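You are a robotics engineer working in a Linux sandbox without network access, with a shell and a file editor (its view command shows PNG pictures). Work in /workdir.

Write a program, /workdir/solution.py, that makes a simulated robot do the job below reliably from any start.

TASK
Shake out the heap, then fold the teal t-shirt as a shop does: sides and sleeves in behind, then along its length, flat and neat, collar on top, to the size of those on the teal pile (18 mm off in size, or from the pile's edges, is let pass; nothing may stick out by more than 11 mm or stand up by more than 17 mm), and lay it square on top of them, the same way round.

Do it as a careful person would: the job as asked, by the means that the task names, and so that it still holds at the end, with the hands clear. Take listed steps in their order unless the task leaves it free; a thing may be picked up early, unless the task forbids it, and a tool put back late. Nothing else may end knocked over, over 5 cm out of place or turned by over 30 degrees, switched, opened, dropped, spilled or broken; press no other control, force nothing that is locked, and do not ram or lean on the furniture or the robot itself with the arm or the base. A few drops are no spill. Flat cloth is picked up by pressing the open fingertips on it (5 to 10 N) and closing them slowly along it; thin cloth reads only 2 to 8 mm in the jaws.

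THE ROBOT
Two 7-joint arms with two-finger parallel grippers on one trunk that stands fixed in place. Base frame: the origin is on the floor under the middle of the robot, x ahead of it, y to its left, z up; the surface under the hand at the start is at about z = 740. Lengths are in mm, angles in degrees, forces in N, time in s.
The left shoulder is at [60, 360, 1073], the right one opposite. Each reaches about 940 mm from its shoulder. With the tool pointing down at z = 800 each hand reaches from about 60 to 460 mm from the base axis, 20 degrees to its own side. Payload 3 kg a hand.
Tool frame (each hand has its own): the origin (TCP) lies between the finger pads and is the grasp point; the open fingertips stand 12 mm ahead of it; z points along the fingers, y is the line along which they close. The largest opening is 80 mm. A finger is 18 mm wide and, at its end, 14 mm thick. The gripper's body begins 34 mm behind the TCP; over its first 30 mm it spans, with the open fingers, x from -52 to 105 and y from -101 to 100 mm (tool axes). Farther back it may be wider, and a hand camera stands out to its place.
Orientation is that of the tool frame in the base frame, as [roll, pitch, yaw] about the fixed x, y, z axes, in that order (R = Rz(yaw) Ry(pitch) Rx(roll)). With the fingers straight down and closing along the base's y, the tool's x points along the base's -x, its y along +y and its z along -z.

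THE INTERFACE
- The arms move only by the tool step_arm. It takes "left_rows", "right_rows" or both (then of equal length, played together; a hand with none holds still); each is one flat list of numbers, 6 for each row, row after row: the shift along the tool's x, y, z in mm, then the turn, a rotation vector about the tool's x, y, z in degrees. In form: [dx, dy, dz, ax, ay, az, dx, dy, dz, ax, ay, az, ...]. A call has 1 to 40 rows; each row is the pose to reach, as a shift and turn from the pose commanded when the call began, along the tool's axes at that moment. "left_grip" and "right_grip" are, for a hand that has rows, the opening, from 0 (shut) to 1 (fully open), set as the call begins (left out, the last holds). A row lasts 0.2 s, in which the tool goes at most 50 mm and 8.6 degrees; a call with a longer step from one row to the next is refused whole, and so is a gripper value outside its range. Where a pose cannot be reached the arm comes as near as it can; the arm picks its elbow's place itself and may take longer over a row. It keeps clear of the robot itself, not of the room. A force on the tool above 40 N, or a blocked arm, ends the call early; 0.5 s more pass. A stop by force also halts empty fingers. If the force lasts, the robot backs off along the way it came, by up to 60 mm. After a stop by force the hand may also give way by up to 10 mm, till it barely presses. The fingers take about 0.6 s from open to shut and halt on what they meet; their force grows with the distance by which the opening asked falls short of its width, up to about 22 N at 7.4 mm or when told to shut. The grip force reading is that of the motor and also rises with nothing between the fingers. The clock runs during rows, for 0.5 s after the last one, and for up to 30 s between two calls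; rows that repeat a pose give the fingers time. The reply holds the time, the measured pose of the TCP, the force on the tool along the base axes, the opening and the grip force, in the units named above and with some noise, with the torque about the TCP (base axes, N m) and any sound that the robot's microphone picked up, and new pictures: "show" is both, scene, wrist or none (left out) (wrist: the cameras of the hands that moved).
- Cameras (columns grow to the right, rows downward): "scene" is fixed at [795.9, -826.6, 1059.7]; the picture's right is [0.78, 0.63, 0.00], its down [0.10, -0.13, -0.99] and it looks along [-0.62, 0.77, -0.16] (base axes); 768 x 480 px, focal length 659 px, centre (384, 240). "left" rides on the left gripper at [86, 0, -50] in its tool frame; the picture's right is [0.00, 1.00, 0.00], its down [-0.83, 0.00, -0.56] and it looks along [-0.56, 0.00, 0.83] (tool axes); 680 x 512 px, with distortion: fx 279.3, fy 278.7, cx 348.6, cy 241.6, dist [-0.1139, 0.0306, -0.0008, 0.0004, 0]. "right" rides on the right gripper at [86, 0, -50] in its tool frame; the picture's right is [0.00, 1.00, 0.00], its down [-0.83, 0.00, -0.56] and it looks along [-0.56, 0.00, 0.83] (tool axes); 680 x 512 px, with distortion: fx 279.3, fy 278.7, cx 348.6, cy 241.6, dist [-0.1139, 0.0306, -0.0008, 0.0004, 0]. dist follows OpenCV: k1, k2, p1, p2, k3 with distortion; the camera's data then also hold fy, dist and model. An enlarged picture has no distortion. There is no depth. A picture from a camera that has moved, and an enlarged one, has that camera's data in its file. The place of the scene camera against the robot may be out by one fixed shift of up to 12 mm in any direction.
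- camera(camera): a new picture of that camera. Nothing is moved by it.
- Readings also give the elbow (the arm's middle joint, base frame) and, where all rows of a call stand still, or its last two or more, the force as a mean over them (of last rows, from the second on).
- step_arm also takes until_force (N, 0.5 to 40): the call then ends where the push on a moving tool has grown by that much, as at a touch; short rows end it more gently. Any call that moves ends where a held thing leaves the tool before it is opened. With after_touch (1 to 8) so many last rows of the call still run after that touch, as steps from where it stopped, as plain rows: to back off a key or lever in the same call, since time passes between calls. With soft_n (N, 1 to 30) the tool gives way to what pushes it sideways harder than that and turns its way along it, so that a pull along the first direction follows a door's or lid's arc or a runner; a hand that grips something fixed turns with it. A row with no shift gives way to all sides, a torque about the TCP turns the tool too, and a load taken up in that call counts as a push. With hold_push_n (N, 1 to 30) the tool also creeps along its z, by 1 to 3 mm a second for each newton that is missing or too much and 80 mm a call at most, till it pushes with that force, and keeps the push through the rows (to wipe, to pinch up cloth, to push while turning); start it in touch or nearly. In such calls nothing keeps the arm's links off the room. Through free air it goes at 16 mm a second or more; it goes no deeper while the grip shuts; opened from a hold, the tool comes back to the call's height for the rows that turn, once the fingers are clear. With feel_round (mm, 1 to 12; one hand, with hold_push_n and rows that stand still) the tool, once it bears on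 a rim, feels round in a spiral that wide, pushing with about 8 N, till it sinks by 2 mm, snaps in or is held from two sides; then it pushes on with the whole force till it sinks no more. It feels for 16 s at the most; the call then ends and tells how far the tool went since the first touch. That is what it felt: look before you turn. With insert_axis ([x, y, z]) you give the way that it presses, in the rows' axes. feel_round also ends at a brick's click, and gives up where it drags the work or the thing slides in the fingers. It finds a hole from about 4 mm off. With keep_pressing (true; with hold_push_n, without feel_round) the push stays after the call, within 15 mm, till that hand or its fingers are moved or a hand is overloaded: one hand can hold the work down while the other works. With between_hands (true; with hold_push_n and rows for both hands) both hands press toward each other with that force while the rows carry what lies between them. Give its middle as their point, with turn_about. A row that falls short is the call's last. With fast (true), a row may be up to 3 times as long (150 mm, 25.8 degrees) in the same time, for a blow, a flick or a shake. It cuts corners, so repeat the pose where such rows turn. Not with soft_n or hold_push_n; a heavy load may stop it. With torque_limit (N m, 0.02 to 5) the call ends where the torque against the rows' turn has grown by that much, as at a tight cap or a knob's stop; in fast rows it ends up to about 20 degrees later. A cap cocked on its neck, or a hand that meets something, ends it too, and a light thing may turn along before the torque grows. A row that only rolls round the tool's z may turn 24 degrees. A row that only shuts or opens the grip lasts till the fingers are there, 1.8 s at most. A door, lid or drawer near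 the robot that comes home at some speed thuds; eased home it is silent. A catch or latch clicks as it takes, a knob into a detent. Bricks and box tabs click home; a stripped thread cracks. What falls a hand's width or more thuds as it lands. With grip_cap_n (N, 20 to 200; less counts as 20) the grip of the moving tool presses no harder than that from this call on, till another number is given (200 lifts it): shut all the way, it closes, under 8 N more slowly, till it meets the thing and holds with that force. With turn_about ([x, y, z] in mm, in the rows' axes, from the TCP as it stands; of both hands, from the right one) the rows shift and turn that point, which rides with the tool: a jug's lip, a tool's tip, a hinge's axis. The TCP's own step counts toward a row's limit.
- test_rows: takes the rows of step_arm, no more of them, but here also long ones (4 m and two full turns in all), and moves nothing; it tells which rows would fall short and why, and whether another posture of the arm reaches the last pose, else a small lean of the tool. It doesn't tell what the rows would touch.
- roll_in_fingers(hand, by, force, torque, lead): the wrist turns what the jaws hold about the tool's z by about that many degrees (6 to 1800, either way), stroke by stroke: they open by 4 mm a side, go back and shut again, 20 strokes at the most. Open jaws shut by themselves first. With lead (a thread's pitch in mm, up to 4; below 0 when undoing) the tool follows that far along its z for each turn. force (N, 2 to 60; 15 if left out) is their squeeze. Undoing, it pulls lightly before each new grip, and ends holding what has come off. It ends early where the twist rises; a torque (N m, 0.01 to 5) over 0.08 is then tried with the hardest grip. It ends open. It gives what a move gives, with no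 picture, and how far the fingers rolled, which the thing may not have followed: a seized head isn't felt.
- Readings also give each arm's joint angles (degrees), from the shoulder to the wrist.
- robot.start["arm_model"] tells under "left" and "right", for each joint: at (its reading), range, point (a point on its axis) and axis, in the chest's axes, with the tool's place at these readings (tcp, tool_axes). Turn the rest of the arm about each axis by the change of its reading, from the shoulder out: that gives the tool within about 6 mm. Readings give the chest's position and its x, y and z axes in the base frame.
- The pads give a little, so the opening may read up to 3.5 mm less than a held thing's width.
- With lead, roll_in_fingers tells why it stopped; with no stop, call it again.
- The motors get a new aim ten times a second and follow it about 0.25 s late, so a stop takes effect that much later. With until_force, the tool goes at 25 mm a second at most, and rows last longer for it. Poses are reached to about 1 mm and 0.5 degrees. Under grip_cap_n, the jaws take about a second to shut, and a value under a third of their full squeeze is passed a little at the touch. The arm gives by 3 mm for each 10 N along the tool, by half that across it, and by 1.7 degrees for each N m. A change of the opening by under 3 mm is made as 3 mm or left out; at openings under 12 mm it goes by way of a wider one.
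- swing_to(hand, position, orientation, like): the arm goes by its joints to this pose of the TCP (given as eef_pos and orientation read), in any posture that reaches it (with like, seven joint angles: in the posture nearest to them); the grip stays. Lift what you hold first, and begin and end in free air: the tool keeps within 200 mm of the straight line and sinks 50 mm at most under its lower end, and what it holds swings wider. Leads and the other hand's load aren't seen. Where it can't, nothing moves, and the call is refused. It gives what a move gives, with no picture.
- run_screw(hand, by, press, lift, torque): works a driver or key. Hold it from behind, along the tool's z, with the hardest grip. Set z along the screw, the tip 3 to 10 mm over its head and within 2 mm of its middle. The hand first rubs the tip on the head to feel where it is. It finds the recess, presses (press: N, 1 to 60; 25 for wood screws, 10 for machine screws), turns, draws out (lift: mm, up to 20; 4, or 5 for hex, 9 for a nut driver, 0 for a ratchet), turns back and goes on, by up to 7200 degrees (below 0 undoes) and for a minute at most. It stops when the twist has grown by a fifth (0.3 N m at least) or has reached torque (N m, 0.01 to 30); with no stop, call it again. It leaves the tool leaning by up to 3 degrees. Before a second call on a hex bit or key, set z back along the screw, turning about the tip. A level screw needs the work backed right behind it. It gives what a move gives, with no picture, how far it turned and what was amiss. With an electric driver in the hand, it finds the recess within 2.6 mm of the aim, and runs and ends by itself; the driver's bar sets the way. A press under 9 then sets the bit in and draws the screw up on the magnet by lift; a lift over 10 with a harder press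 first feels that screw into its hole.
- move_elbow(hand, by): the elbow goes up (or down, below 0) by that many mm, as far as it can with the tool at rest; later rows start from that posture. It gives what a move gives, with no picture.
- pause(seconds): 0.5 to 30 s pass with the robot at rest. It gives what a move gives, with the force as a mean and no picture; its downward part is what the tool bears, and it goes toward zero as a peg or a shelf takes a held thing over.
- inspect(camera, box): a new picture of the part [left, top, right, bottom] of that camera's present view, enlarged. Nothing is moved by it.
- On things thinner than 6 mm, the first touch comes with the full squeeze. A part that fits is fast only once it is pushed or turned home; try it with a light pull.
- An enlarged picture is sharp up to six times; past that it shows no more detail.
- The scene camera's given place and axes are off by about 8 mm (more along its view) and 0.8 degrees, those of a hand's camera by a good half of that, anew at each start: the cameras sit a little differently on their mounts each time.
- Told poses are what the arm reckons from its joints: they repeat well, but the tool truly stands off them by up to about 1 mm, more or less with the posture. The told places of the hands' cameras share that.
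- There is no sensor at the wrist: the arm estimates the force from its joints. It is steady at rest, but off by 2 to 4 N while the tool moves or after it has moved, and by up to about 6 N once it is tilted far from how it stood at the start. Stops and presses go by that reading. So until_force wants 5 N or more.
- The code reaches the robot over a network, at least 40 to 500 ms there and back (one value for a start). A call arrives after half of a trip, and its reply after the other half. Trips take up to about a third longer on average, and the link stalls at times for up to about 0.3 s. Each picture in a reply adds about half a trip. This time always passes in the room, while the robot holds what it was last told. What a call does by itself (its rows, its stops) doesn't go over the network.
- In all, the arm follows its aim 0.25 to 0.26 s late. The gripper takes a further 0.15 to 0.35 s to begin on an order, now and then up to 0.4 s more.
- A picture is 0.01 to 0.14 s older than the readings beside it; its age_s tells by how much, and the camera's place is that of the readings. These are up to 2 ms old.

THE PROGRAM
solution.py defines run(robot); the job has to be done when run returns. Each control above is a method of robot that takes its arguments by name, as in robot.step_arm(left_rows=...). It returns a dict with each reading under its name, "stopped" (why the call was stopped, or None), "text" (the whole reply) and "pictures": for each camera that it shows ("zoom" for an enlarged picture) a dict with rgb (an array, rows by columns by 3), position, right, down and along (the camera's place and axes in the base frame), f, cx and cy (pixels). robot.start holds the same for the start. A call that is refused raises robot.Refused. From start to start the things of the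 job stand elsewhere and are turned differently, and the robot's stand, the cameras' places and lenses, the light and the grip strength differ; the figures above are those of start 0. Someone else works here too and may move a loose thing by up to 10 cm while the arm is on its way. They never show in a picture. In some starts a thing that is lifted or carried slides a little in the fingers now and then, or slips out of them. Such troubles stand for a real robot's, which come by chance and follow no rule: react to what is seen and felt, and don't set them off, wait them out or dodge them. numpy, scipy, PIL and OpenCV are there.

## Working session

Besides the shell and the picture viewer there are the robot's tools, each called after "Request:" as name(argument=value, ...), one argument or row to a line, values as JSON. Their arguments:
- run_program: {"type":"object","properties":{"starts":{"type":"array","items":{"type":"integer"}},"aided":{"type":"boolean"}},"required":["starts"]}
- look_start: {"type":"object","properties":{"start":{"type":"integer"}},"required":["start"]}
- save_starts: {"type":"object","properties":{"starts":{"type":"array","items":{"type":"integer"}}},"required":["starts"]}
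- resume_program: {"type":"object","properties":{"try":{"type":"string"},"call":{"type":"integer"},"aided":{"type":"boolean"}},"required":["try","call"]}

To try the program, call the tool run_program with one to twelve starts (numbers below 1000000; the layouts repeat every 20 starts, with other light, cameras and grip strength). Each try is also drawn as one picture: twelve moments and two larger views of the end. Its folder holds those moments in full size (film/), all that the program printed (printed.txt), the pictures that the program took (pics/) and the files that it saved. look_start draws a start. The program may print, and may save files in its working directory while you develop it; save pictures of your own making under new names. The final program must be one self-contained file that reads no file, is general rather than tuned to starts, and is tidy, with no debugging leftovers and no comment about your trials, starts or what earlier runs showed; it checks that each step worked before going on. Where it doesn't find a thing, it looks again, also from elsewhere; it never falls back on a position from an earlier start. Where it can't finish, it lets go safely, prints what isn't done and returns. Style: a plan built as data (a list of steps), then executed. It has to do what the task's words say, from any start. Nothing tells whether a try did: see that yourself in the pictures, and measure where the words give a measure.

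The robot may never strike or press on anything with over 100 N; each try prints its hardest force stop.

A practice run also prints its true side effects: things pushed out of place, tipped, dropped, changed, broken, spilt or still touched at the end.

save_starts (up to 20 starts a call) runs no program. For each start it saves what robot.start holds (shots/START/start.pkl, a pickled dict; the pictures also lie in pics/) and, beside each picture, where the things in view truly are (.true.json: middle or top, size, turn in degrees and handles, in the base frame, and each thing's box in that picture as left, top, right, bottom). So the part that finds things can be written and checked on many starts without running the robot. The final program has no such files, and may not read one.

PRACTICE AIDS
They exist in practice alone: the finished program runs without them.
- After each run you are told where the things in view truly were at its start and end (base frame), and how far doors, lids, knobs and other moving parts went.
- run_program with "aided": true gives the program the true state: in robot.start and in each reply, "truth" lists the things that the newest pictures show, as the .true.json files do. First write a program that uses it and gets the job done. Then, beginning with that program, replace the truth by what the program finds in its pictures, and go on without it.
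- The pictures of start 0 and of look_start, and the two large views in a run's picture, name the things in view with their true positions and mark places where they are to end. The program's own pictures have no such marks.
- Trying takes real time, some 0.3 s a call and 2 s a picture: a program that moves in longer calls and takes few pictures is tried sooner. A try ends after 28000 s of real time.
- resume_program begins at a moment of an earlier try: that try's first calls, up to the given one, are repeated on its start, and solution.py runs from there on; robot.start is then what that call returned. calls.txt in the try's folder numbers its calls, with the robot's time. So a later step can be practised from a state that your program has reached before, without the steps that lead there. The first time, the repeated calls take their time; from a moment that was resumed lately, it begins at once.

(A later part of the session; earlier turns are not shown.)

View /workdir/tmp/m.png

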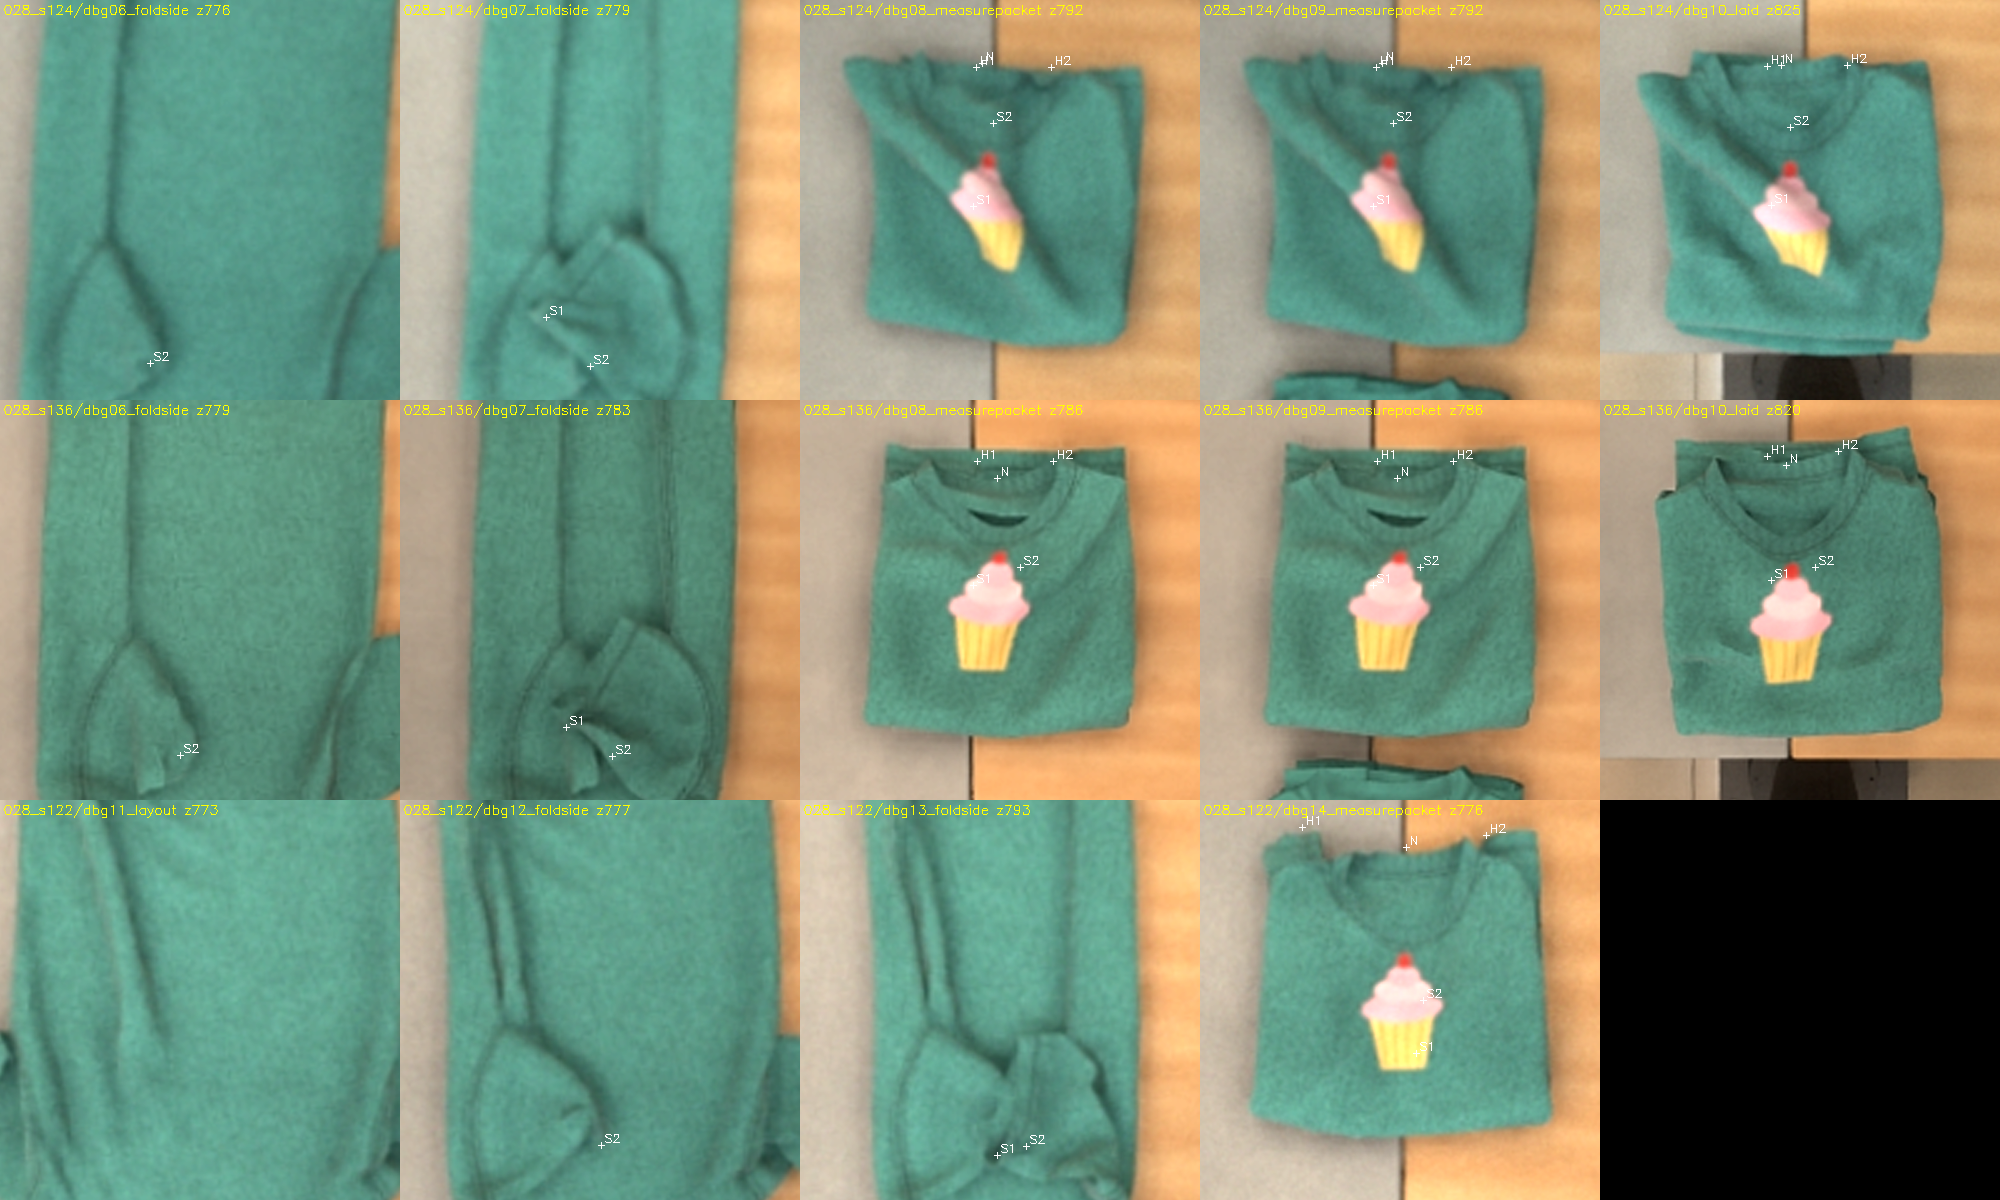

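```bash
cd /workdir; awk '/^COURSE/{c++} c==1' runs/028_start136/log.txt | head -32 | cut -c1-150; echo; awk '/^STRIP/{c++} c==1' runs/028_start124/log.txt | head -20 | cut -c1-150;  awk '/^COURSE/{c++} c==1' runs/028_start124/log.txt | head -26 | cut -c1-150; cat runs/028_start136/dbg09*.json runs/028_start136/dbg10*.json
```

```text
COURSE [394.   9.] -1.8
#99 seek:3  t=294.8 wall=1489 stop=None
   r p=[605.0, 1.7, 1179.8] err=0.9/0.3 F=[-0.4, 0.4, -0.2] w=80.0 q=[40, 35, -18, 52, 18, 110, 28]
   l p=[629.8, 480.2, 1030.1] err=0.3/0.1 F=[1.0, -0.1, 0.2] w=79.6 q=[-36, 9, 25, 114, -4, 58, -39]
PACKET [664.  -0.] -2.0 226 205 0.96 [1.0, 2.0, 2.0, 2.0]
#101 pinch:5  t=298.7 wall=1498 stop=None
   l p=[565.5, 82.0, 769.4] err=0.9/0.2 F=[0.8, 0.1, 0.6] w=31.9 q=[-3, 40, 30, 117, -38, 32, -38]
   r p=[566.5, -75.0, 770.4] err=0.9/0.1 F=[0.1, 0.3, 0.7] w=32.1 q=[38, 35, -8, 118, 10, 27, -65]
#102 pinch:6  t=300.4 wall=1513 stop=None
   l p=[566.0, 82.3, 761.0] err=8.6/0.2 F=[0.3, 0.8, 4.6] w=31.9 q=[-2, 41, 29, 117, -38, 31, -37]
   r p=[566.6, -74.7, 763.9] err=6.4/0.1 F=[0.2, -0.4, 3.3] w=32.1 q=[37, 36, -7, 118, 10, 26, -65]
#103 pinch:13  t=301.8 wall=1528 stop=None
   l p=[581.8, 81.3, 761.5] err=1.5/0.1 F=[-0.2, 0.2, 7.4] w=7.3 q=[-2, 43, 29, 114, -38, 33, -39]
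   r p=[582.1, -75.4, 762.7] err=1.3/0.1 F=[-1.5, 1.8, 5.0] w=3.8 q=[36, 38, -7, 115, 9, 27, -66]
#104 lay_on_pile:14  t=303.7 wall=1546 stop=None
   l p=[542.0, 82.8, 889.7] err=1.7/0.3 F=[0.9, -0.2, -1.2] w=6.9 q=[-12, 23, 42, 125, -23, 40, -45]
   r p=[539.1, -76.5, 889.1] err=2.0/0.4 F=[-0.2, 1.1, -1.3] w=3.4 q=[40, 17, -9, 126, 4, 38, -61]
#105 lay_on_pile:17  t=307.9 wall=1589 stop=None
   l p=[302.0, 85.7, 808.8] err=0.5/0.3 F=[2.5, 0.5, 1.6] w=6.9 q=[0, 11, 42, 160, -31, 14, -20]
   r p=[300.4, -72.6, 808.7] err=0.8/0.3 F=[0.8, 1.1, 0.5] w=3.4 q=[50, 8, 1, 160, 1, 12, -40]
#106 let_go:1  t=311.4 wall=1625 stop=None
   l p=[301.6, 85.9, 878.3] err=0.8/0.3 F=[0.4, 0.3, -0.6] w=63.6 q=[-4, -13, 58, 162, 24, 28, -60]
   r p=[299.5, -73.2, 878.6] err=0.8/0.2 F=[-0.2, 0.6, -0.2] w=64.0 q=[49, -7, 1, 161, 0, 25, -39]
#107 lay_on_pile:20  t=312.6 wall=1626 stop=None
   l p=[392.5, 145.7, 918.7] err=0.8/0.2 F=[1.2, 0.3, -1.5] w=63.6 q=[-11, -14, 46, 156, 18, 36, -71]
   r p=[390.7, -133.0, 918.9] err=1.0/0.2 F=[0.1, 2.6, -1.0] w=64.0 q=[46, -10, -12, 155, -3, 34, -52]
#108 seek:3  t=316.8 wall=1628 stop=None
   r p=[455.1, 4.9, 1099.4] err=1.5/0.1 F=[-0.6, -1.0, -0.4] w=80.0 q=[44, 10, -8, 100, 16, 91, 34]
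   l p=[629.0, 480.6, 1030.7] err=1.4/0.2 F=[0.9, -0.5, -0.2] w=79.6 q=[-38, 9, 27, 115, -5, 58, -38]
#109 seek:3 SWING t=318.5 wall=1629 stop=None
   l p=[630.0, 479.8, 1030.1] err=0.2/0.1 F=[0.7, 0.5, -0.9] w=79.6 q=[-13, 8, 2, 114, 0, 57, -42]
   as_pile [409.1  14.7] 3.8 237 217 0.96

STRIP [529.  23.] 176.6 477 205
   widths [196, 198, 200, 202, 204, 206, 206, 206, 206, 206, 207, 206, 198]
#85 pinch:5  t=242.0 wall=1361 stop=None
   l p=[321.7, 123.4, 760.6] err=2.5/0.4 F=[0.3, 0.4, -0.4] w=34.6 q=[29, 18, 5, 159, -35, 3, -25]
   r p=[311.8, -51.0, 762.1] err=1.3/0.4 F=[1.0, -1.5, -1.6] w=34.3 q=[56, 20, -3, 153, 10, 7, -43]
#86 pinch:6  t=243.7 wall=1373 stop=None
   l p=[322.1, 123.0, 756.4] err=4.8/0.5 F=[0.3, -0.7, 5.2] w=34.3 q=[31, 19, 2, 159, -36, 2, -24]
   r p=[311.8, -50.8, 756.4] err=5.7/0.3 F=[0.4, -0.1, 7.3] w=34.3 q=[56, 21, -3, 153, 10, 6, -43]
#87 pinch:13  t=245.4 wall=1387 stop=None
   l p=[338.1, 122.2, 756.9] err=1.8/0.4 F=[-1.6, 0.2, 6.5] w=1.8 q=[25, 20, 7, 157, -34, 4, -27]
   r p=[328.6, -51.2, 756.6] err=1.8/0.1 F=[-1.7, 0.3, 4.9] w=3.1 q=[54, 22, -3, 151, 9, 7, -45]
#88 fold_length:17  t=250.3 wall=1420 stop=None
   l p=[744.4, 99.3, 773.1] err=1.6/0.2 F=[-0.5, -1.1, 0.6] w=1.8 q=[3, 59, 24, 76, -28, 50, -59]
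   r p=[731.9, -76.9, 772.8] err=2.1/0.2 F=[-0.1, -0.8, -1.8] w=3.1 q=[30, 56, -9, 78, 10, 47, -69]
#89 fold_length:19  t=253.2 wall=1443 stop=None
   l p=[776.0, 97.0, 843.0] err=0.5/0.1 F=[0.1, 0.2, -0.2] w=29.9 q=[-1, 61, 34, 66, -34, 63, -59]
   r p=[764.4, -78.0, 842.3] err=1.1/0.1 F=[0.2, -0.7, -1.7] w=30.2 q=[28, 55, -10, 69, 9, 58, -69]
#90 seek:3  t=257.6 wall=1461 stop=None
   r p=[588.4, 19.7, 1179.0] err=1.0/0.2 F=[0.5, 0.9, -1.8] w=80.1 q=[44, 33, -19, 55, 19, 108, 30]
   l p=[630.8, 479.3, 1030.6] err=1.2/0.3 F=[-0.1, -0.5, 0.6] w=80.1 q=[-45, 10, 34, 114, -7, 58, -37]
COURSE [391.  35.] -2.1
#103 seek:3  t=313.8 wall=1524 stop=None
   r p=[598.6, 26.5, 1179.6] err=1.3/0.2 F=[1.7, 1.0, -1.8] w=80.1 q=[44, 38, -22, 48, 22, 111, 30]
   l p=[630.3, 479.5, 1030.1] err=0.6/0.5 F=[-0.5, -0.1, -0.3] w=80.1 q=[-12, 8, 0, 114, 0, 58, -42]
PACKET [658.  25.] -2.0 223 224 0.92 [4.0, 10.0, 2.0, 2.0]
#105 pinch:5  t=319.1 wall=1535 stop=None
   l p=[568.8, 108.5, 770.0] err=1.6/0.2 F=[-0.9, -0.2, 0.1] w=31.5 q=[8, 35, 17, 121, -22, 27, -51]
   r p=[554.0, -50.5, 770.4] err=0.7/0.2 F=[-0.2, -0.1, -4.6] w=31.7 q=[43, 36, -10, 118, 14, 28, -65]
#106 pinch:6  t=320.8 wall=1549 stop=None
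   l p=[568.2, 108.5, 762.1] err=8.0/0.1 F=[0.9, -1.4, 2.7] w=31.7 q=[8, 36, 16, 120, -22, 26, -50]
   r p=[555.2, -49.7, 760.4] err=10.5/0.5 F=[-1.6, -1.3, 6.6] w=31.7 q=[43, 37, -10, 118, 14, 26, -65]
#107 pinch:13  t=322.4 wall=1568 stop=None
   l p=[584.6, 107.6, 762.5] err=0.7/0.1 F=[-0.9, 1.5, 5.4] w=5.5 q=[8, 38, 16, 117, -22, 28, -51]
   r p=[570.2, -49.6, 761.4] err=2.7/0.2 F=[-1.5, 0.3, 6.4] w=8.3 q=[42, 39, -10, 114, 13, 28, -66]
#108 lay_on_pile:14  t=324.6 wall=1593 stop=None
   l p=[537.0, 109.5, 890.3] err=0.9/0.2 F=[1.0, -0.1, -1.3] w=5.5 q=[2, 16, 25, 129, -11, 37, -56]
   r p=[532.5, -50.0, 888.2] err=3.1/0.2 F=[0.3, -0.2, -1.4] w=7.8 q=[46, 19, -13, 124, 7, 38, -60]
#109 lay_on_pile:17  t=328.9 wall=1644 stop=None
   l p=[296.8, 115.6, 808.9] err=0.7/0.2 F=[2.6, 1.0, 0.8] w=5.5 q=[11, 6, 30, 165, -16, 10, -34]
   r p=[293.4, -43.4, 808.4] err=0.8/0.2 F=[2.6, 0.0, -0.9] w=7.8 q=[61, 10, -6, 157, 5, 13, -39]
#110 let_go:1  t=332.1 wall=1679 stop=None
   l p=[297.2, 115.3, 878.8] err=0.3/0.1 F=[0.5, 0.4, -0.4] w=63.7 q=[13, -14, 38, 166, 20, 26, -60]
   r p=[294.0, -44.2, 878.0] err=1.4/0.1 F=[0.5, -1.1, -2.0] w=63.7 q=[61, -4, -8, 158, -1, 26, -34]
#111 lay_on_pile:20  t=333.4 wall=1683 stop=None
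   l p=[387.6, 175.5, 918.7] err=0.5/0.2 F=[-0.1, -0.2, -0.3] w=63.7 q=[4, -15, 27, 160, 12, 35, -71]
   r p=[383.6, -103.8, 918.4] err=0.2/0.1 F=[0.3, -0.8, -2.6] w=63.7 q=[53, -8, -16, 153, -3, 34, -48]
{"name": "teal t-shirt", "centre": [657.0, 2.0, 753.0], "corners": [[558.0, 109.0, 759.0], [558.0, -102.0, 748.0], [780.0, -97.0, 752.0], [783.0, 96.0, 742.0]], "top_z": 786.0, "own_corners": [[768.0, 20.0, 747.0], [768.0, -41.0, 753.0], [669.0, 23.0, 745.0], [683.0, -14.0, 756.0]], "lies_open": 0.27, "neck": [754.0, 4.0, 752.0]}{"name": "teal t-shirt", "centre": [397.0, 15.0, 793.0], "corners": [[290.0, 111.0, 793.0], [301.0, -92.0, 785.0], [536.0, -72.0, 788.0], [525.0, 120.0, 782.0]], "top_z": 820.0, "own_corners": [[512.0, 41.0, 791.0], [516.0, -16.0, 792.0], [413.0, 38.0, 786.0], [423.0, 3.0, 796.0]], "lies_open": 0.29, "neck": [505.0, 26.0, 796.0]}
```

```bash
cd /workdir; ls; wc -l src/f/*.py; cat build.py; cat src/variant.py; cat src/f/a_arms.py
```

```text
build.py
build.sh
pics
runs
shots
solution.py
src
start0
tmp
xb.sh
  261 src/f/a_arms.py
  198 src/f/b_vision.py
  174 src/f/c_shape.py
  524 src/f/d_job.py
 1157 total
"""build.py dev|final -> solution.py"""
import sys,glob,re
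src=''.join(open(f).read() for f in sorted(glob.glob('/workdir/src/f/*.py')))
if sys.argv[1]=='dev':
    src+=open('/workdir/src/variant.py').read()
else:
    src=re.sub(r'(?ms)^ *# dev\{\n.*?^ *# dev\}\n','',src)
    src=re.sub(r'(?m)^.*# dev\n','',src)
open('/workdir/'+(sys.argv[2] if len(sys.argv)>2 else 'solution.py'),'w').write(src)


LAYOUTS = np.array([(474, -704, -12), (455, -744, 0), (498, -617, 22), (455, -730, -25), (529, -652, 18), (523, -676, 7), (564, -666, 4), (489, -641, 0), (520, -689, -21), (461, -733, -6), (480, -622, -9), (481, -679, -18), (494, -637, -14), (451, -687, -10), (538, -676, -7), (547, -708, 21), (550, -722, 28), (559, -667, 23), (528, -654, 31), (574, -725, -11)])


def choose(pile):
    k = int(np.linalg.norm(LAYOUTS - (*pile.middle, heading(pile.up)), axis=1).argmin())
    n = [2, 4, 5, 7, 9, 10, 11, 12, 13, 14, 16, 17].index(k) if k in (2, 4, 5, 7, 9, 10, 11, 12, 13, 14, 16, 17) else k
    V.update(layout=k, extra=(0.35, 0.55)[n % 2], high=(110, 125, 140)[n % 3])
    log(V)
"""Shakes out the teal t-shirt, folds it as a shop does and lays it on the teal pile.

The shirt is opened in the air and laid face down. Both sides are folded in, then the collar is folded over to the hem.
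The packet is lifted by its fold and drawn onto the pile. That takes two hands and only the right one reaches the
pile, so the pile is slid up to the packet for it and slid back afterwards.

Lengths are in mm, angles in degrees, places in the base frame. A pose is a pair (place, rotation matrix).
"""
from collections import namedtuple
from functools import lru_cache, partial
from itertools import combinations

import cv2
import numpy as np
from scipy import ndimage as ndi
from scipy.interpolate import CubicHermiteSpline
from scipy.optimize import least_squares
from scipy.spatial.transform import Rotation as Rot

HANDS = ("left", "right")
SIDE = {"left": 1, "right": -1}
SHOULDER = {h: np.array([60.0, 360.0 * SIDE[h]]) for h in HANDS}
TABLE = 740.0
# dev{
import json, sys, time
T0 = time.time()
V = {}


def log(*a):
    with open("log.txt", "a") as f:
        print(*a, file=f)


def caller():
    f = sys._getframe(1)
    while f.f_code.co_name in ("play", "move", "travel", "report", "swing"):
        f = f.f_back
    return f"{f.f_code.co_name}:{f.f_lineno - f.f_code.co_firstlineno}"
# dev}


class Trouble(Exception):
    """A step did not come out as it should."""


class FellShort(Trouble):
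    """A hand did not reach its pose."""


def require(good, complaint):
    if not good:
        raise Trouble(complaint)


# ------------------------------------------------------------------------------------------------ geometry

def vec(*a):
    return np.array(a if len(a) > 1 else a[0], float)


def at(xy, z):
    return vec(xy[0], xy[1], z)


def unit(v):
    return vec(v) / np.linalg.norm(v)


def left_of(u):
    return vec(-u[1], u[0])


def toward(deg):
    return vec(np.cos(np.radians(deg)), np.sin(np.radians(deg)))


def heading(v):
    return float(np.degrees(np.arctan2(v[1], v[0])))


def wrap(deg, centre=0.0, period=360.0):
    return (deg - centre + period / 2) % period - period / 2 + centre


def rot(axis, deg):
    return Rot.from_rotvec(np.radians(deg) * unit(axis)).as_matrix()


def down(yaw=0.0, pitch=0.0, roll=0.0):
    """The tool's orientation with the fingers down; at a yaw of 0 they close along y."""
    return rot((0, 0, 1), yaw) @ rot((0, 1, 0), -pitch) @ rot((1, 0, 0), roll) @ np.diag([-1.0, 1.0, -1.0])


def closing(direction, near):
    """Fingers down and closing along a direction, at the yaw nearest to the given one."""
    return down(wrap(heading(direction) - 90, near, 180))


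def lean(R, direction, deg):
    """Lean the fingertips toward a level direction."""
    return rot(np.cross(at(direction, 0), (0, 0, 1)), deg) @ R


def yaw_of(h, p, R):
    """The yaw of a pose, counted within half a turn of the middle of the wrist's range."""
    axis = np.cross(R[:, 2], (0, 0, -1))
    if np.linalg.norm(axis) > 1e-6:
        R = rot(axis, np.degrees(np.arccos(np.clip(-R[2, 2], -1, 1)))) @ R
    return wrap(heading(-R[:, 0]), heading(vec(p)[:2] - SHOULDER[h]) - 45 * SIDE[h])


def other(h):
    return "left" if h == "right" else "right"


def by_hand(points):
    return dict(zip(HANDS, sorted(points, key=lambda q: -q[1])))


# ------------------------------------------------------------------------------------------------ arms

class Arms:
    """Moves the hands through poses that are given in the base frame."""

    def __init__(self, robot):
        self.robot = robot
        self.last = robot.start
        self.aim = {h: self.pose(h) for h in HANDS}
        self.shut = {h: False for h in HANDS}
        self.truth = self.boxes = None  # dev
        self.n = 0  # dev

    def pose(self, h):
        turn = Rot.from_euler("xyz", self.last[h + "_orientation"], degrees=True)
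        return vec(self.last[h + "_eef_pos"]), turn.as_matrix()

    def width(self, h):
        return self.last[h + "_gripper_width"]

    def holds(self, h):
        return self.shut[h] and self.width(h) > 0.5

    def shifted(self, h, *shift):
        return self.aim[h][0] + shift, None

    def path(self, goals, step=45.0, turn=8.0, hold=0):
        """Cut straight ways through each hand's poses into rows. None stands for a place or turn that stays."""
        goals = {h: g if isinstance(g, list) else [g] for h, g in goals.items()}
        paths = {h: [self.aim[h]] for h in goals}
        for k in range(max(map(len, goals.values()))):
            legs, n = {}, 1
            for h, poses in goals.items():
                (p0, R0), (p, R) = paths[h][-1], poses[min(k, len(poses) - 1)]
                ends = [(p0, R0), (p0 if p is None else vec(p), R0 if R is None else R)]
                yaws = [yaw_of(h, *end) for end in ends]
                tilts = [Rot.from_matrix(end[1] @ down(y).T).as_rotvec() for end, y in zip(ends, yaws)]
                angle = np.hypot(yaws[1] - yaws[0], np.degrees(np.linalg.norm(tilts[1] - tilts[0])))
                angle *= 1 + 0.25 * min(1.0, max(map(np.linalg.norm, tilts)))
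                n = max(n, int(np.ceil(max(np.linalg.norm(ends[1][0] - p0) / step, angle / turn))))
                legs[h] = [np.r_[end[0], tilt, y] for end, tilt, y in zip(ends, tilts, yaws)]
            for h, (a, b) in legs.items():
                paths[h] += [(x[:3], Rot.from_rotvec(x[3:6]).as_matrix() @ down(x[6]))
                             for x in np.linspace(a, b, n + 1)[1:]]
        return {h: poses[1:] + poses[-1:] * hold for h, poses in paths.items()}

    def rows(self, h, poses):
        p0, R0 = self.aim[h]
        rows = [np.r_[R0.T @ (p - p0), Rot.from_matrix(R0.T @ R).as_rotvec(degrees=True)] for p, R in poses]
        return np.round(rows, 2).ravel().tolist()

    def settle(self, h, goal, undisturbed):
        """Reckon the pose that the arm now aims at, from the pose asked and the pose read."""
        p, R = self.pose(h)
        force = vec(self.last[h + "_force"])
        if np.linalg.norm(force) > 4:
            p -= 0.2 * force
        turn = Rot.from_matrix(goal[1].T @ R).as_rotvec()
        if np.linalg.norm(turn) < np.radians(2):
            R = goal[1] @ Rot.from_rotvec(0.25 * turn).as_matrix()
            if undisturbed and np.linalg.norm(p - goal[0]) < 5:
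                p = goal[0] + 0.6 * (p - goal[0])
        self.aim[h] = (p, R)

    def play(self, paths, opening=None, tries=3, **options):
        """Run rows, with the jaws at an opening in mm. A stop is trouble unless the rows are meant to touch."""
        pressing = "hold_push_n" in options
        n = len(next(iter(paths.values())))
        size = int(np.ceil(n / np.ceil(n / 40)))
        for i in range(0, n, size):
            part = {h: poses[i:i + size] for h, poses in paths.items()}
            args = {h + "_rows": self.rows(h, poses) for h, poses in part.items()}
            if opening is not None:
                args.update({h + "_grip": opening / 80 for h in part})
                self.shut.update({h: opening == 0 for h in part})
            self.last = self.robot.step_arm(**args, **options)
            stopped = self.last["stopped"]
            self.report(part, tries)  # dev
            for h, poses in part.items():
                self.settle(h, poses[-1], not stopped and not pressing)
            if stopped and (pressing or "until_force" in options):
                break
            if stopped:
                raise Trouble(stopped)
            off = np.max([[np.linalg.norm(p - self.pose(h)[0]) for p, _ in part[h]] for h in part], axis=0)
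            if off[-1] > 15 and not pressing:
                if not tries:
                    raise FellShort("a hand did not get there")
                k = min(i + int(off.argmin()) + 1, n - 1)
                return self.play(self.path({h: poses[k:] for h, poses in paths.items()}), opening, tries - 1, **options)
        return self.last

    def move(self, goals, step=45.0, turn=8.0, hold=0, **options):
        return self.play(self.path(goals, step, turn, hold), **options)

    def swing(self, h, p, R):
        """Go to a pose by the joints, ending with the elbow upright."""
        swivel = -SIDE[h] * heading(vec(p)[:2] - SHOULDER[h])
        upright = [swivel, 0, 0, 110, 0, 70, swivel + SIDE[h] * yaw_of(h, p, R)]
        try:
            self.last = self.robot.swing_to(hand=h, position=vec(p).tolist(), like=upright,
                                            orientation=Rot.from_matrix(R).as_euler("xyz", degrees=True).tolist())
        except self.robot.Refused:
            log("SWING refused", h)  # dev
            return
        self.report({h: [(vec(p), R)]}, 3, "SWING")  # dev
        self.aim[h] = self.pose(h)

    def travel(self, goals, twist=25, opening=80):
        """Bring empty hands to poses in free air, with the elbows no further aside than by this twist."""
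        try:
            self.move({h: [(at(self.aim[h][0], max(self.aim[h][0][2], min(900, p[2]))), None), (p, R)]
                       for h, (p, R) in goals.items()}, hold=1, opening=opening, tries=1)
        except FellShort:
            for h, goal in goals.items():
                self.swing(h, *goal)
        for h, goal in goals.items():
            for _ in range(2):
                if abs(self.last[h + "_joint angles"][2]) > twist:
                    self.swing(h, *goal)
    # dev{

    def note(self, r):
        self.n += 1
        for t in (r.get("truth") or []):
            if t.get("name") == "teal t-shirt":
                self.truth = t
        boxes = [(t["centre"], t["yaw"] + 90, t["tilt"]) for t in (r.get("truth") or []) if t.get("name", "").startswith("folded")]
        if boxes:
            self.boxes = boxes

    def report(self, part, tries, extra=""):
        r = self.last
        self.note(r)
        s = f"#{self.n} {caller()} {extra}{'SHORT' * (tries in (0, 2))} t={r['time']:.1f} wall={time.time() - T0:.0f} stop={r['stopped']}"
        for h in part:
            goal = part[h][-1]
            p, R = self.pose(h)
            s += (f"\n   {h[0]} p={r[h + '_eef_pos']} err={np.linalg.norm(p - goal[0]):.1f}/{np.degrees(Rot.from_matrix(R.T @ goal[1]).magnitude()):.1f} F={r[h + '_force']} w={r[h + '_gripper_width']} q={[round(x) for x in r[h + '_joint angles']]}")
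        log(s, *[l for l in r["text"].split("\n") if not l.startswith(("time", "left", "right", "chest", "stopped", "stops"))])
    # dev}
```

```bash
cd /workdir; cat src/f/b_vision.py
```

```text
# ------------------------------------------------------------------------------------------------ hand cameras

def axes_of(picture):
    return np.column_stack([picture["right"], picture["down"], picture["along"]])


def remount(picture, error):
    """The picture with its camera shifted and turned in the camera's own axes."""
    R = axes_of(picture)
    right, below, along = (R @ Rot.from_rotvec(error[3:], degrees=True).as_matrix()).T
    return dict(picture, position=picture["position"] + R @ error[:3], right=right, down=below, along=along)


def lens_of(picture):
    K = vec((picture["f"], 0, picture["cx"]), (0, picture.get("fy", picture["f"]), picture["cy"]), (0, 0, 1))
    return K, vec(picture.get("dist", np.zeros(5)))


def sight_lines(picture, pixels):
    flat = cv2.undistortPointsIter(np.float64(pixels).reshape(-1, 1, 2), *lens_of(picture), None, None,
                                   (cv2.TERM_CRITERIA_COUNT, 20, 0))
    rays = np.column_stack([flat.reshape(-1, 2), np.ones(len(flat))])
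    return rays / np.linalg.norm(rays, axis=1, keepdims=True)


def mount_errors(shots):
    """How each hand camera sits on its mount, from sight lines that must meet. shots: pairs (hand, picture)."""
    sift = cv2.SIFT_create(1200, contrastThreshold=0.02, enable_precise_upscale=True)
    marks = {}
    for i, (_, picture) in enumerate(shots):
        keys, looks = sift.detectAndCompute(cv2.cvtColor(picture["rgb"], cv2.COLOR_RGB2GRAY), None)
        if len(keys) >= 8:
            marks[i] = (sight_lines(picture, [k.pt for k in keys]), looks)
    pairs = []
    for i, j in combinations(marks, 2):
        matches = cv2.BFMatcher().knnMatch(marks[i][1], marks[j][1], k=2)
        good = [m for m, n in matches if m.distance < 0.75 * n.distance]
        if len(good) >= 8:
            pairs.append((i, j, marks[i][0][[m.queryIdx for m in good]], marks[j][0][[m.trainIdx for m in good]]))

    def cameras(x):
        errors = x.reshape(-1, 6)
        return [remount(picture, errors[HANDS.index(h)] + own) for (h, picture), own in zip(shots, errors[2:])]

    def misses(cams, i, j, a, b):
        a, b = a @ axes_of(cams[i]).T, b @ axes_of(cams[j]).T
        base, normal = cams[j]["position"] - cams[i]["position"], np.cross(a, b)
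        sine = np.linalg.norm(normal, axis=1) + 1e-9
        da, db = (np.sum(np.cross(base, ray) * normal, 1) / sine ** 2 for ray in (b, a))
        usable = (sine > 0.1) & (np.minimum(da, db) > 200) & (np.maximum(da, db) < 1500)
        return np.degrees(normal @ base / sine / np.hypot(da, db)), usable

    def cost(x, kept):
        cams = cameras(x)
        return np.concatenate([x / spread] + [misses(cams, *pair)[0] / 0.08 for pair in kept])

    spread = np.r_[np.tile([3, 3, 7, 0.3, 0.3, 0.3], 2), np.tile(np.repeat([0.6, 0.08], 3), len(shots))]
    x = np.zeros(len(spread))
    for gate in (2.0, 0.5, 0.3):
        cams, kept = cameras(x), []
        for i, j, a, b in pairs:
            miss, usable = misses(cams, i, j, a, b)
            good = np.flatnonzero(usable & (np.abs(miss) < gate))
            if len(good) >= 5:
                good = good[::1 + len(good) // 60]
                kept.append((i, j, a[good], b[good]))
        require(len(kept) >= 5, "the pictures have too little in common")
        x = least_squares(cost, x, args=(kept,), loss="soft_l1", x_scale=spread, ftol=1e-4).x
    log("calibration", len(kept), sum(len(k[2]) for k in kept), x[:12].round(2).tolist())  # dev
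    return dict(zip(HANDS, x.reshape(-1, 6)))


# ------------------------------------------------------------------------------------------------ seeing cloth

MAP_CORNER, MAP_CELLS, CELL = vec(950, 700), (400, 900), 2.0


def to_xy(cells):
    return MAP_CORNER - CELL * np.asarray(cells, float)


def to_cells(xy):
    return np.moveaxis((MAP_CORNER - xy) / CELL, -1, 0)


def plan_view(picture, z):
    """The table as it looks from straight above, true for things at height z."""
    xy = to_xy(np.moveaxis(np.indices(MAP_CELLS), 0, -1))
    local = (np.dstack([xy, np.full(MAP_CELLS, z)]) - picture["position"]) @ axes_of(picture)
    x, y = local[..., 0] / local[..., 2], local[..., 1] / local[..., 2]
    K, (k1, k2, p1, p2, k3) = lens_of(picture)
    r2 = x * x + y * y
    gain = 1 + k1 * r2 + k2 * r2 ** 2 + k3 * r2 ** 3
    u = K[0, 0] * (x * gain + 2 * p1 * x * y + p2 * (r2 + 2 * x * x)) + K[0, 2]
    v = K[1, 1] * (y * gain + 2 * p2 * x * y + p1 * (r2 + 2 * y * y)) + K[1, 2]
    u = np.where((local[..., 2] > 0) & (r2 < 3.5), u, -1e4)
    return cv2.remap(picture["rgb"], u.astype("f4"), v.astype("f4"), cv2.INTER_LINEAR)


class Patch:
    """A piece of teal cloth as it shows from above. The print on a shirt's front has its pink part uppermost."""

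    def __init__(self, mask, teal, pink):
        self.mask = mask
        self.points = to_xy(np.argwhere(mask))
        rim = max(cv2.findContours(mask.astype("u1"), cv2.RETR_EXTERNAL, cv2.CHAIN_APPROX_NONE)[0], key=len)
        self.rim = to_xy(rim[:, 0, ::-1])
        self.middle = self.points.mean(0)
        self.area = len(self.points) * CELL ** 2
        self.pink = to_xy(np.argwhere(mask & pink))
        self.print = to_xy(np.argwhere(mask & ~teal))
        self.shows_print = len(self.pink) * CELL ** 2 > 250 and len(self.print) > 0

    def covers(self, xy):
        return ndi.map_coordinates(self.mask.astype("f4"), to_cells(xy), order=1) > 0.5

    def edge(self, start, direction, limit=400):
        """The last point of the cloth on a ray."""
        ray = start + np.arange(0, limit, 0.5)[:, None] * direction
        on = np.flatnonzero(self.covers(ray))
        return ray[on[-1]] if len(on) else start

    def extreme(self, direction):
        return self.rim[np.argmax(self.rim @ direction)]

    def farthest(self, origin):
        return self.rim[np.argmax(np.linalg.norm(self.rim - origin[:2], axis=1))]

    def outward(self, tip):
        distance = np.linalg.norm(self.points - tip, axis=1)
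        return unit(tip - self.points[distance < distance.min() + 45].mean(0))


def patches(picture, z):
    """The pieces of teal cloth in a picture, the largest first."""
    image = plan_view(picture, z)
    Patch.image = image  # dev
    r, g, b = np.moveaxis(cv2.GaussianBlur(image.astype("f4"), (0, 0), 0.7), -1, 0)
    teal = ndi.binary_opening((g - r > 0.11 * (g + r) + 2) & (g > 0.85 * b))
    if not teal.any():
        return []
    pink = (r - g > 0.06 * (r + g)) & (b > 0.86 * g) & (r > 1.5 * np.median(r[teal]) + 30)
    pink = ndi.binary_opening(pink, iterations=2)
    pink = ndi.binary_propagation(pink & ndi.binary_dilation(teal, iterations=4), mask=pink)
    pink &= ndi.binary_dilation(teal, iterations=18)
    whole = teal | (ndi.binary_dilation(pink, iterations=2) & ndi.binary_closing(teal | pink, iterations=3))
    labels, _ = ndi.label(ndi.binary_fill_holes(whole))
    sizes = np.bincount(labels.ravel(), teal.ravel())[1:] * CELL ** 2
    return [Patch(labels == 1 + k, teal, pink) for k in np.argsort(-sizes) if sizes[k] > 8000]


Box = namedtuple("Box", "middle up length width")


def box_of(patch, up):
    """The rectangle round a folded shirt that lies about along this direction."""
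    up = unit(up)
    for _ in range(3):
        s, t = patch.points @ up, patch.points @ left_of(up)
        stations = np.linspace(s.min() + 25, s.max() - 45, 12)
        slices = [t[np.abs(s - k) < 4] for k in stations]
        slope = np.polyfit(stations, [(across.min() + across.max()) / 2 for across in slices], 1)[0]
        up = unit(up + slope * left_of(up))
    s, t = np.percentile(patch.points @ up, [0.5, 99.8]), np.percentile(patch.points @ left_of(up), [0.7, 99.3])
    return Box(s.mean() * up + t.mean() * left_of(up), up, np.ptp(s) + 3, np.ptp(t) + 3)


def as_pile(patch):
    """The rectangle round a folded shirt with its front up, pointing to the collar; None for any other cloth."""
    if patch.shows_print and patch.area > 35000:
        box = box_of(patch, patch.pink.mean(0) - patch.print.mean(0))
        log("   as_pile", box.middle.round(1), round(heading(box.up), 1), round(box.length), round(box.width), round(patch.area / box.length / box.width, 2))  # dev
        if 210 < box.length < 275 and 185 < box.width < 250 and patch.area > 0.86 * box.length * box.width:
            return box
    return None
# dev{


NSAVE = [0]


def dump(name, patch, pts=(), truth=None):
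    px = lambda q: tuple(int(round(x)) for x in to_cells(vec(q)[:2])[::-1])
    im = patch.image.copy()
    cv2.imwrite(f"raw{NSAVE[0]:02d}_{name}.png", im[..., ::-1])
    cv2.drawContours(im, cv2.findContours(patch.mask.astype("u1"), cv2.RETR_EXTERNAL, cv2.CHAIN_APPROX_NONE)[0], -1, (255, 255, 0), 1)
    for q in pts:
        cv2.circle(im, px(q), 3, (255, 0, 0), -1)
    if truth:
        for q, s in zip(truth["own_corners"] + [truth["neck"]], ("H1", "H2", "S1", "S2", "N")):
            cv2.drawMarker(im, px(q), (255, 255, 255), 0, 5)
            cv2.putText(im, s, tuple(int(x) + 4 for x in px(q)), 0, 0.4, (255, 255, 255))
        json.dump(truth, open(f"dbg{NSAVE[0]:02d}_{name}.json", "w"))
    cv2.imwrite(f"dbg{NSAVE[0]:02d}_{name}.png", im[..., ::-1])
    NSAVE[0] += 1
# dev}
```

```bash
cd /workdir; cat src/f/c_shape.py
```

```text
# ------------------------------------------------------------------------------------------------ the shirt's shape

# Half of the flat shirt's outline, and its neckline: (along it from the hem, across it from the middle line).
HALF = vec((0, 172), (293, 172), (270, 235), (383, 262), (444, 140), (470, 80), (488, 55), (479, 40), (474, 20),
           (473, 0))
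OUTLINE = np.vstack([HALF, HALF[-2::-1] * (1, -1)])
MARKS = {name: [HALF[k], HALF[k] * (1, -1)] for name, k in (("hem", 0), ("cuff", 2), ("sleeve", 3), ("shoulder", 4))}
CHEST = vec(270, 0)
NECKLINE = vec((-15, 0), (-14, 20), (-9, 40), (0, 55), (-7, 64), (-18, 80), (-31, 110), (-44, 140))


def signed_distance(mask):
    return CELL * np.where(mask, 0.5 - ndi.distance_transform_edt(mask), ndi.distance_transform_edt(~mask) - 0.5)


@lru_cache
def outline_field():
    corners = np.int32(np.round((OUTLINE + (450, 700))[:, ::-1] / CELL * 16))
    return signed_distance(cv2.fillPoly(np.zeros((700, 700), "u1"), [corners], 1, shift=4) > 0)


def off_shirt(own):
    """How far points in the flat shirt's own axes lie outside its outline."""
    return ndi.map_coordinates(outline_field(), np.moveaxis((own + (450, 700)) / CELL, -1, 0), order=1, mode="nearest")


def frame(deg):
    return vec(toward(deg), left_of(toward(deg)))


class Lay:
    """The flat shirt, creased once along a line (which may miss it) and laid on the table."""

    def __init__(self, angle, offset, turn=0, x=0, y=0):
        """The line's heading and offset on the shirt, then its heading and place on the table."""
        self.own, self.axes, self.origin = frame(angle), frame(turn), vec(x, y)
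        self.own_origin = CHEST - offset * self.own[1]

    def layers(self, xy):
        """How far points of the table lie outside the part that lies flat, and outside the part turned over."""
        local = (xy - self.origin) @ self.axes.T
        return [np.maximum(off_shirt(self.own_origin + (local * (1, s)) @ self.own), -local[..., 1]) for s in (1, -1)]

    def off(self, xy):
        return np.minimum(*self.layers(xy))

    def side(self, own):
        """How far points of the shirt lie from the line, below 0 on the part that is turned over."""
        return (own - self.own_origin) @ self.own[1]

    def place(self, own):
        """Where points of the shirt lie on the table."""
        along = (own - self.own_origin) @ self.own[0]
        return self.origin + np.stack([along, np.abs(self.side(own))], -1) @ self.axes


@lru_cache
def lay_shapes():
    """A grid of points, crease lines with the middle of the shape that each makes, and those shapes on the grid."""
    grid = np.stack(np.meshgrid(*[np.arange(-360, 361, 12.0)] * 2), -1).reshape(-1, 2)
    lines, shapes = [], []
    for angle in range(0, 360, 6):
        for offset in range(0, 301, 15):
            lay = Lay(angle, offset)
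            middle = (grid + (0, 300))[lay.off(grid + (0, 300)) < 0].mean(0)
            lines.append((angle, offset, middle))
            shapes.append(lay.off(grid + middle) < 0)
    return grid, lines, np.array(shapes, "f4")


def fit_lay(patch):
    """The lay, creased about across the table, that explains an outline best, and its misfit."""
    grid, lines, shapes = lay_shapes()
    turns = np.arange(70, 111, 4)
    seen = np.array([patch.covers(patch.middle + grid @ frame(turn)) for turn in turns], "f4")
    common = shapes @ seen.T
    share = common / (shapes.sum(1)[:, None] + seen.sum(1) - common)
    field, rim = signed_distance(patch.mask), patch.rim[::4]
    dense = np.vstack([np.linspace(a, b, int(np.linalg.norm(a - b) / 12) + 1, endpoint=False)
                       for a, b in zip(OUTLINE, np.roll(OUTLINE, -1, 0))])
    weight = np.where(np.abs(dense[:, 1]) > 180, 0.25, 1.0)

    def misses(x):
        lay = Lay(*x)
        outside = ndi.map_coordinates(field, to_cells(lay.place(dense)), order=1, mode="nearest")
        off = lay.off(rim)
        return np.r_[np.where(off > 0, off, 0.6 * off), weight * np.maximum(outside, 0)]

    guesses = []
    for i in np.argsort(-share.max(1))[:300]:
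        (angle, offset, middle), turn = lines[i], turns[share[i].argmax()]
        if all(max(abs(wrap(angle - g[0])), abs(offset - g[1]) / 2.5, abs(turn - g[2])) > 20 for g in guesses):
            guesses.append((angle, offset, turn, *(patch.middle - middle @ frame(turn))))
    fits = [least_squares(misses, x, loss="soft_l1", f_scale=5, x_scale=(1, 4, 1, 4, 4), max_nfev=25)
            for x in guesses[:10]]
    best = min(fits, key=lambda fit: fit.cost)
    return Lay(*best.x), best.cost / len(rim)


def corner_of(patch, lay, mark):
    """The corner of the outline at a mark of the shirt; None where it is hidden or lies on other cloth."""
    expected = lay.place(mark)
    near = patch.rim[np.linalg.norm(patch.rim - expected, axis=1) < 75]
    if not len(near):
        return None
    corner = near[np.argmax(near @ unit(expected - patch.middle))]
    inner = mark + 12 * unit(CHEST - mark)
    doubled = lay.layers(lay.place(inner)[None])[int(lay.side(inner) >= 0)][0] < 0 and abs(lay.side(mark)) > 60
    return None if doubled or np.linalg.norm(corner - expected) > 65 else corner


def next_hold(shirt):
    """What to take hold of to open the shirt further: "hem", "sleeves" or just a "tip", and where."""
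    lay, misfit = fit_lay(shirt)
    log("   misfit", round(misfit))  # dev

    def free(points, apart):
        return all(q is not None for q in points) and np.linalg.norm(points[0] - points[1]) > apart

    if misfit < 50:
        hems, tips = ([corner_of(shirt, lay, mark) for mark in MARKS[name]] for name in ("hem", "sleeve"))
        if free(hems, 270) and max(min(map(lay.side, MARKS[name])) for name in ("hem", "cuff")) > 150:
            return "hem", hems
        for k, mark in enumerate(MARKS["shoulder"]):
            if tips[k] is None and abs(lay.side(mark)) < 90:
                tips[k] = shirt.extreme(unit(lay.place(mark) - shirt.middle) + (0.5, 0))
        if free(tips, 250):
            return "sleeves", tips
        if free(hems, 270):
            return "hem", hems
    return "tip", [shirt.extreme(vec(-1, 0))]


def find_neck(patch, hem, up):
    """How badly the far end from the hem fits a neckline, and the middle between the collar's points."""
    t = np.arange(-115, 116, 5.0)
    shape = np.interp(np.abs(t), NECKLINE[:, 1], NECKLINE[:, 0])
    basis = np.column_stack([np.ones_like(t), t, (t / 115) ** 2])
    across = np.arange(-220, 221, 5.0)
    top = [(patch.edge(hem + k * left_of(up), up, 600) - hem) @ up for k in across]
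    fits = []
    for shift in np.arange(-70, 71, 2.0):
        rest = np.interp(t + shift, across, top) - shape
        length, slope, bow = np.linalg.lstsq(basis, rest, rcond=None)[0]
        fits.append((np.std(rest - basis @ (length, slope, bow)) + 3 * abs(slope) + 0.1 * abs(bow), shift, length))
    misfit, shift, length = min(fits)
    return misfit, hem + length * up + shift * left_of(up)


class Body:
    """The shirt's measures, taken as if it lay open with its collar toward the robot."""

    def __init__(self, patch):
        up, stations = vec(-1, 0), np.arange(50, 211, 10.0)
        for _ in range(2):
            across = left_of(up)
            end = np.median([patch.edge(patch.middle + t * across, -up) @ up for t in range(-120, 121, 20)])
            spine = [(end + s) * up + (patch.middle @ across) * across for s in stations]
            sides = vec([[patch.edge(q, way * across) @ across for way in (1, -1)] for q in spine])
            slope, offset = np.polyfit(stations, sides.mean(1), 1)
            self.hem, up = end * up + offset * across, unit(up + slope * across)
        widths = sides[:, 0] - sides[:, 1]
        misfit, neck = find_neck(patch, self.hem, up)
        self.length = np.linalg.norm(neck - self.hem)
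        self.up = unit(neck - self.hem)
        self.out = {h: -SIDE[h] * left_of(self.up) for h in HANDS}
        self.corners = {h: patch.extreme(self.out[h] - self.up) for h in HANDS}
        self.cuffs = {h: patch.extreme(self.out[h] + 0.2 * self.up) for h in HANDS}
        self.sleeves_out = all((self.cuffs[h] - neck) @ self.out[h] > 198 for h in HANDS)
        self.square = 285 < widths.min() and widths.max() < 375 and self.up[0] < -0.9
        self.open = self.square and misfit < 6.5 and 425 < self.length < 515
        self.info = f"w{widths.min():.0f}-{widths.max():.0f} m{misfit:.1f} L{self.length:.0f} r" + ",".join(f"{(self.cuffs[h] - neck) @ self.out[h]:.0f}" for h in HANDS)  # dev
```

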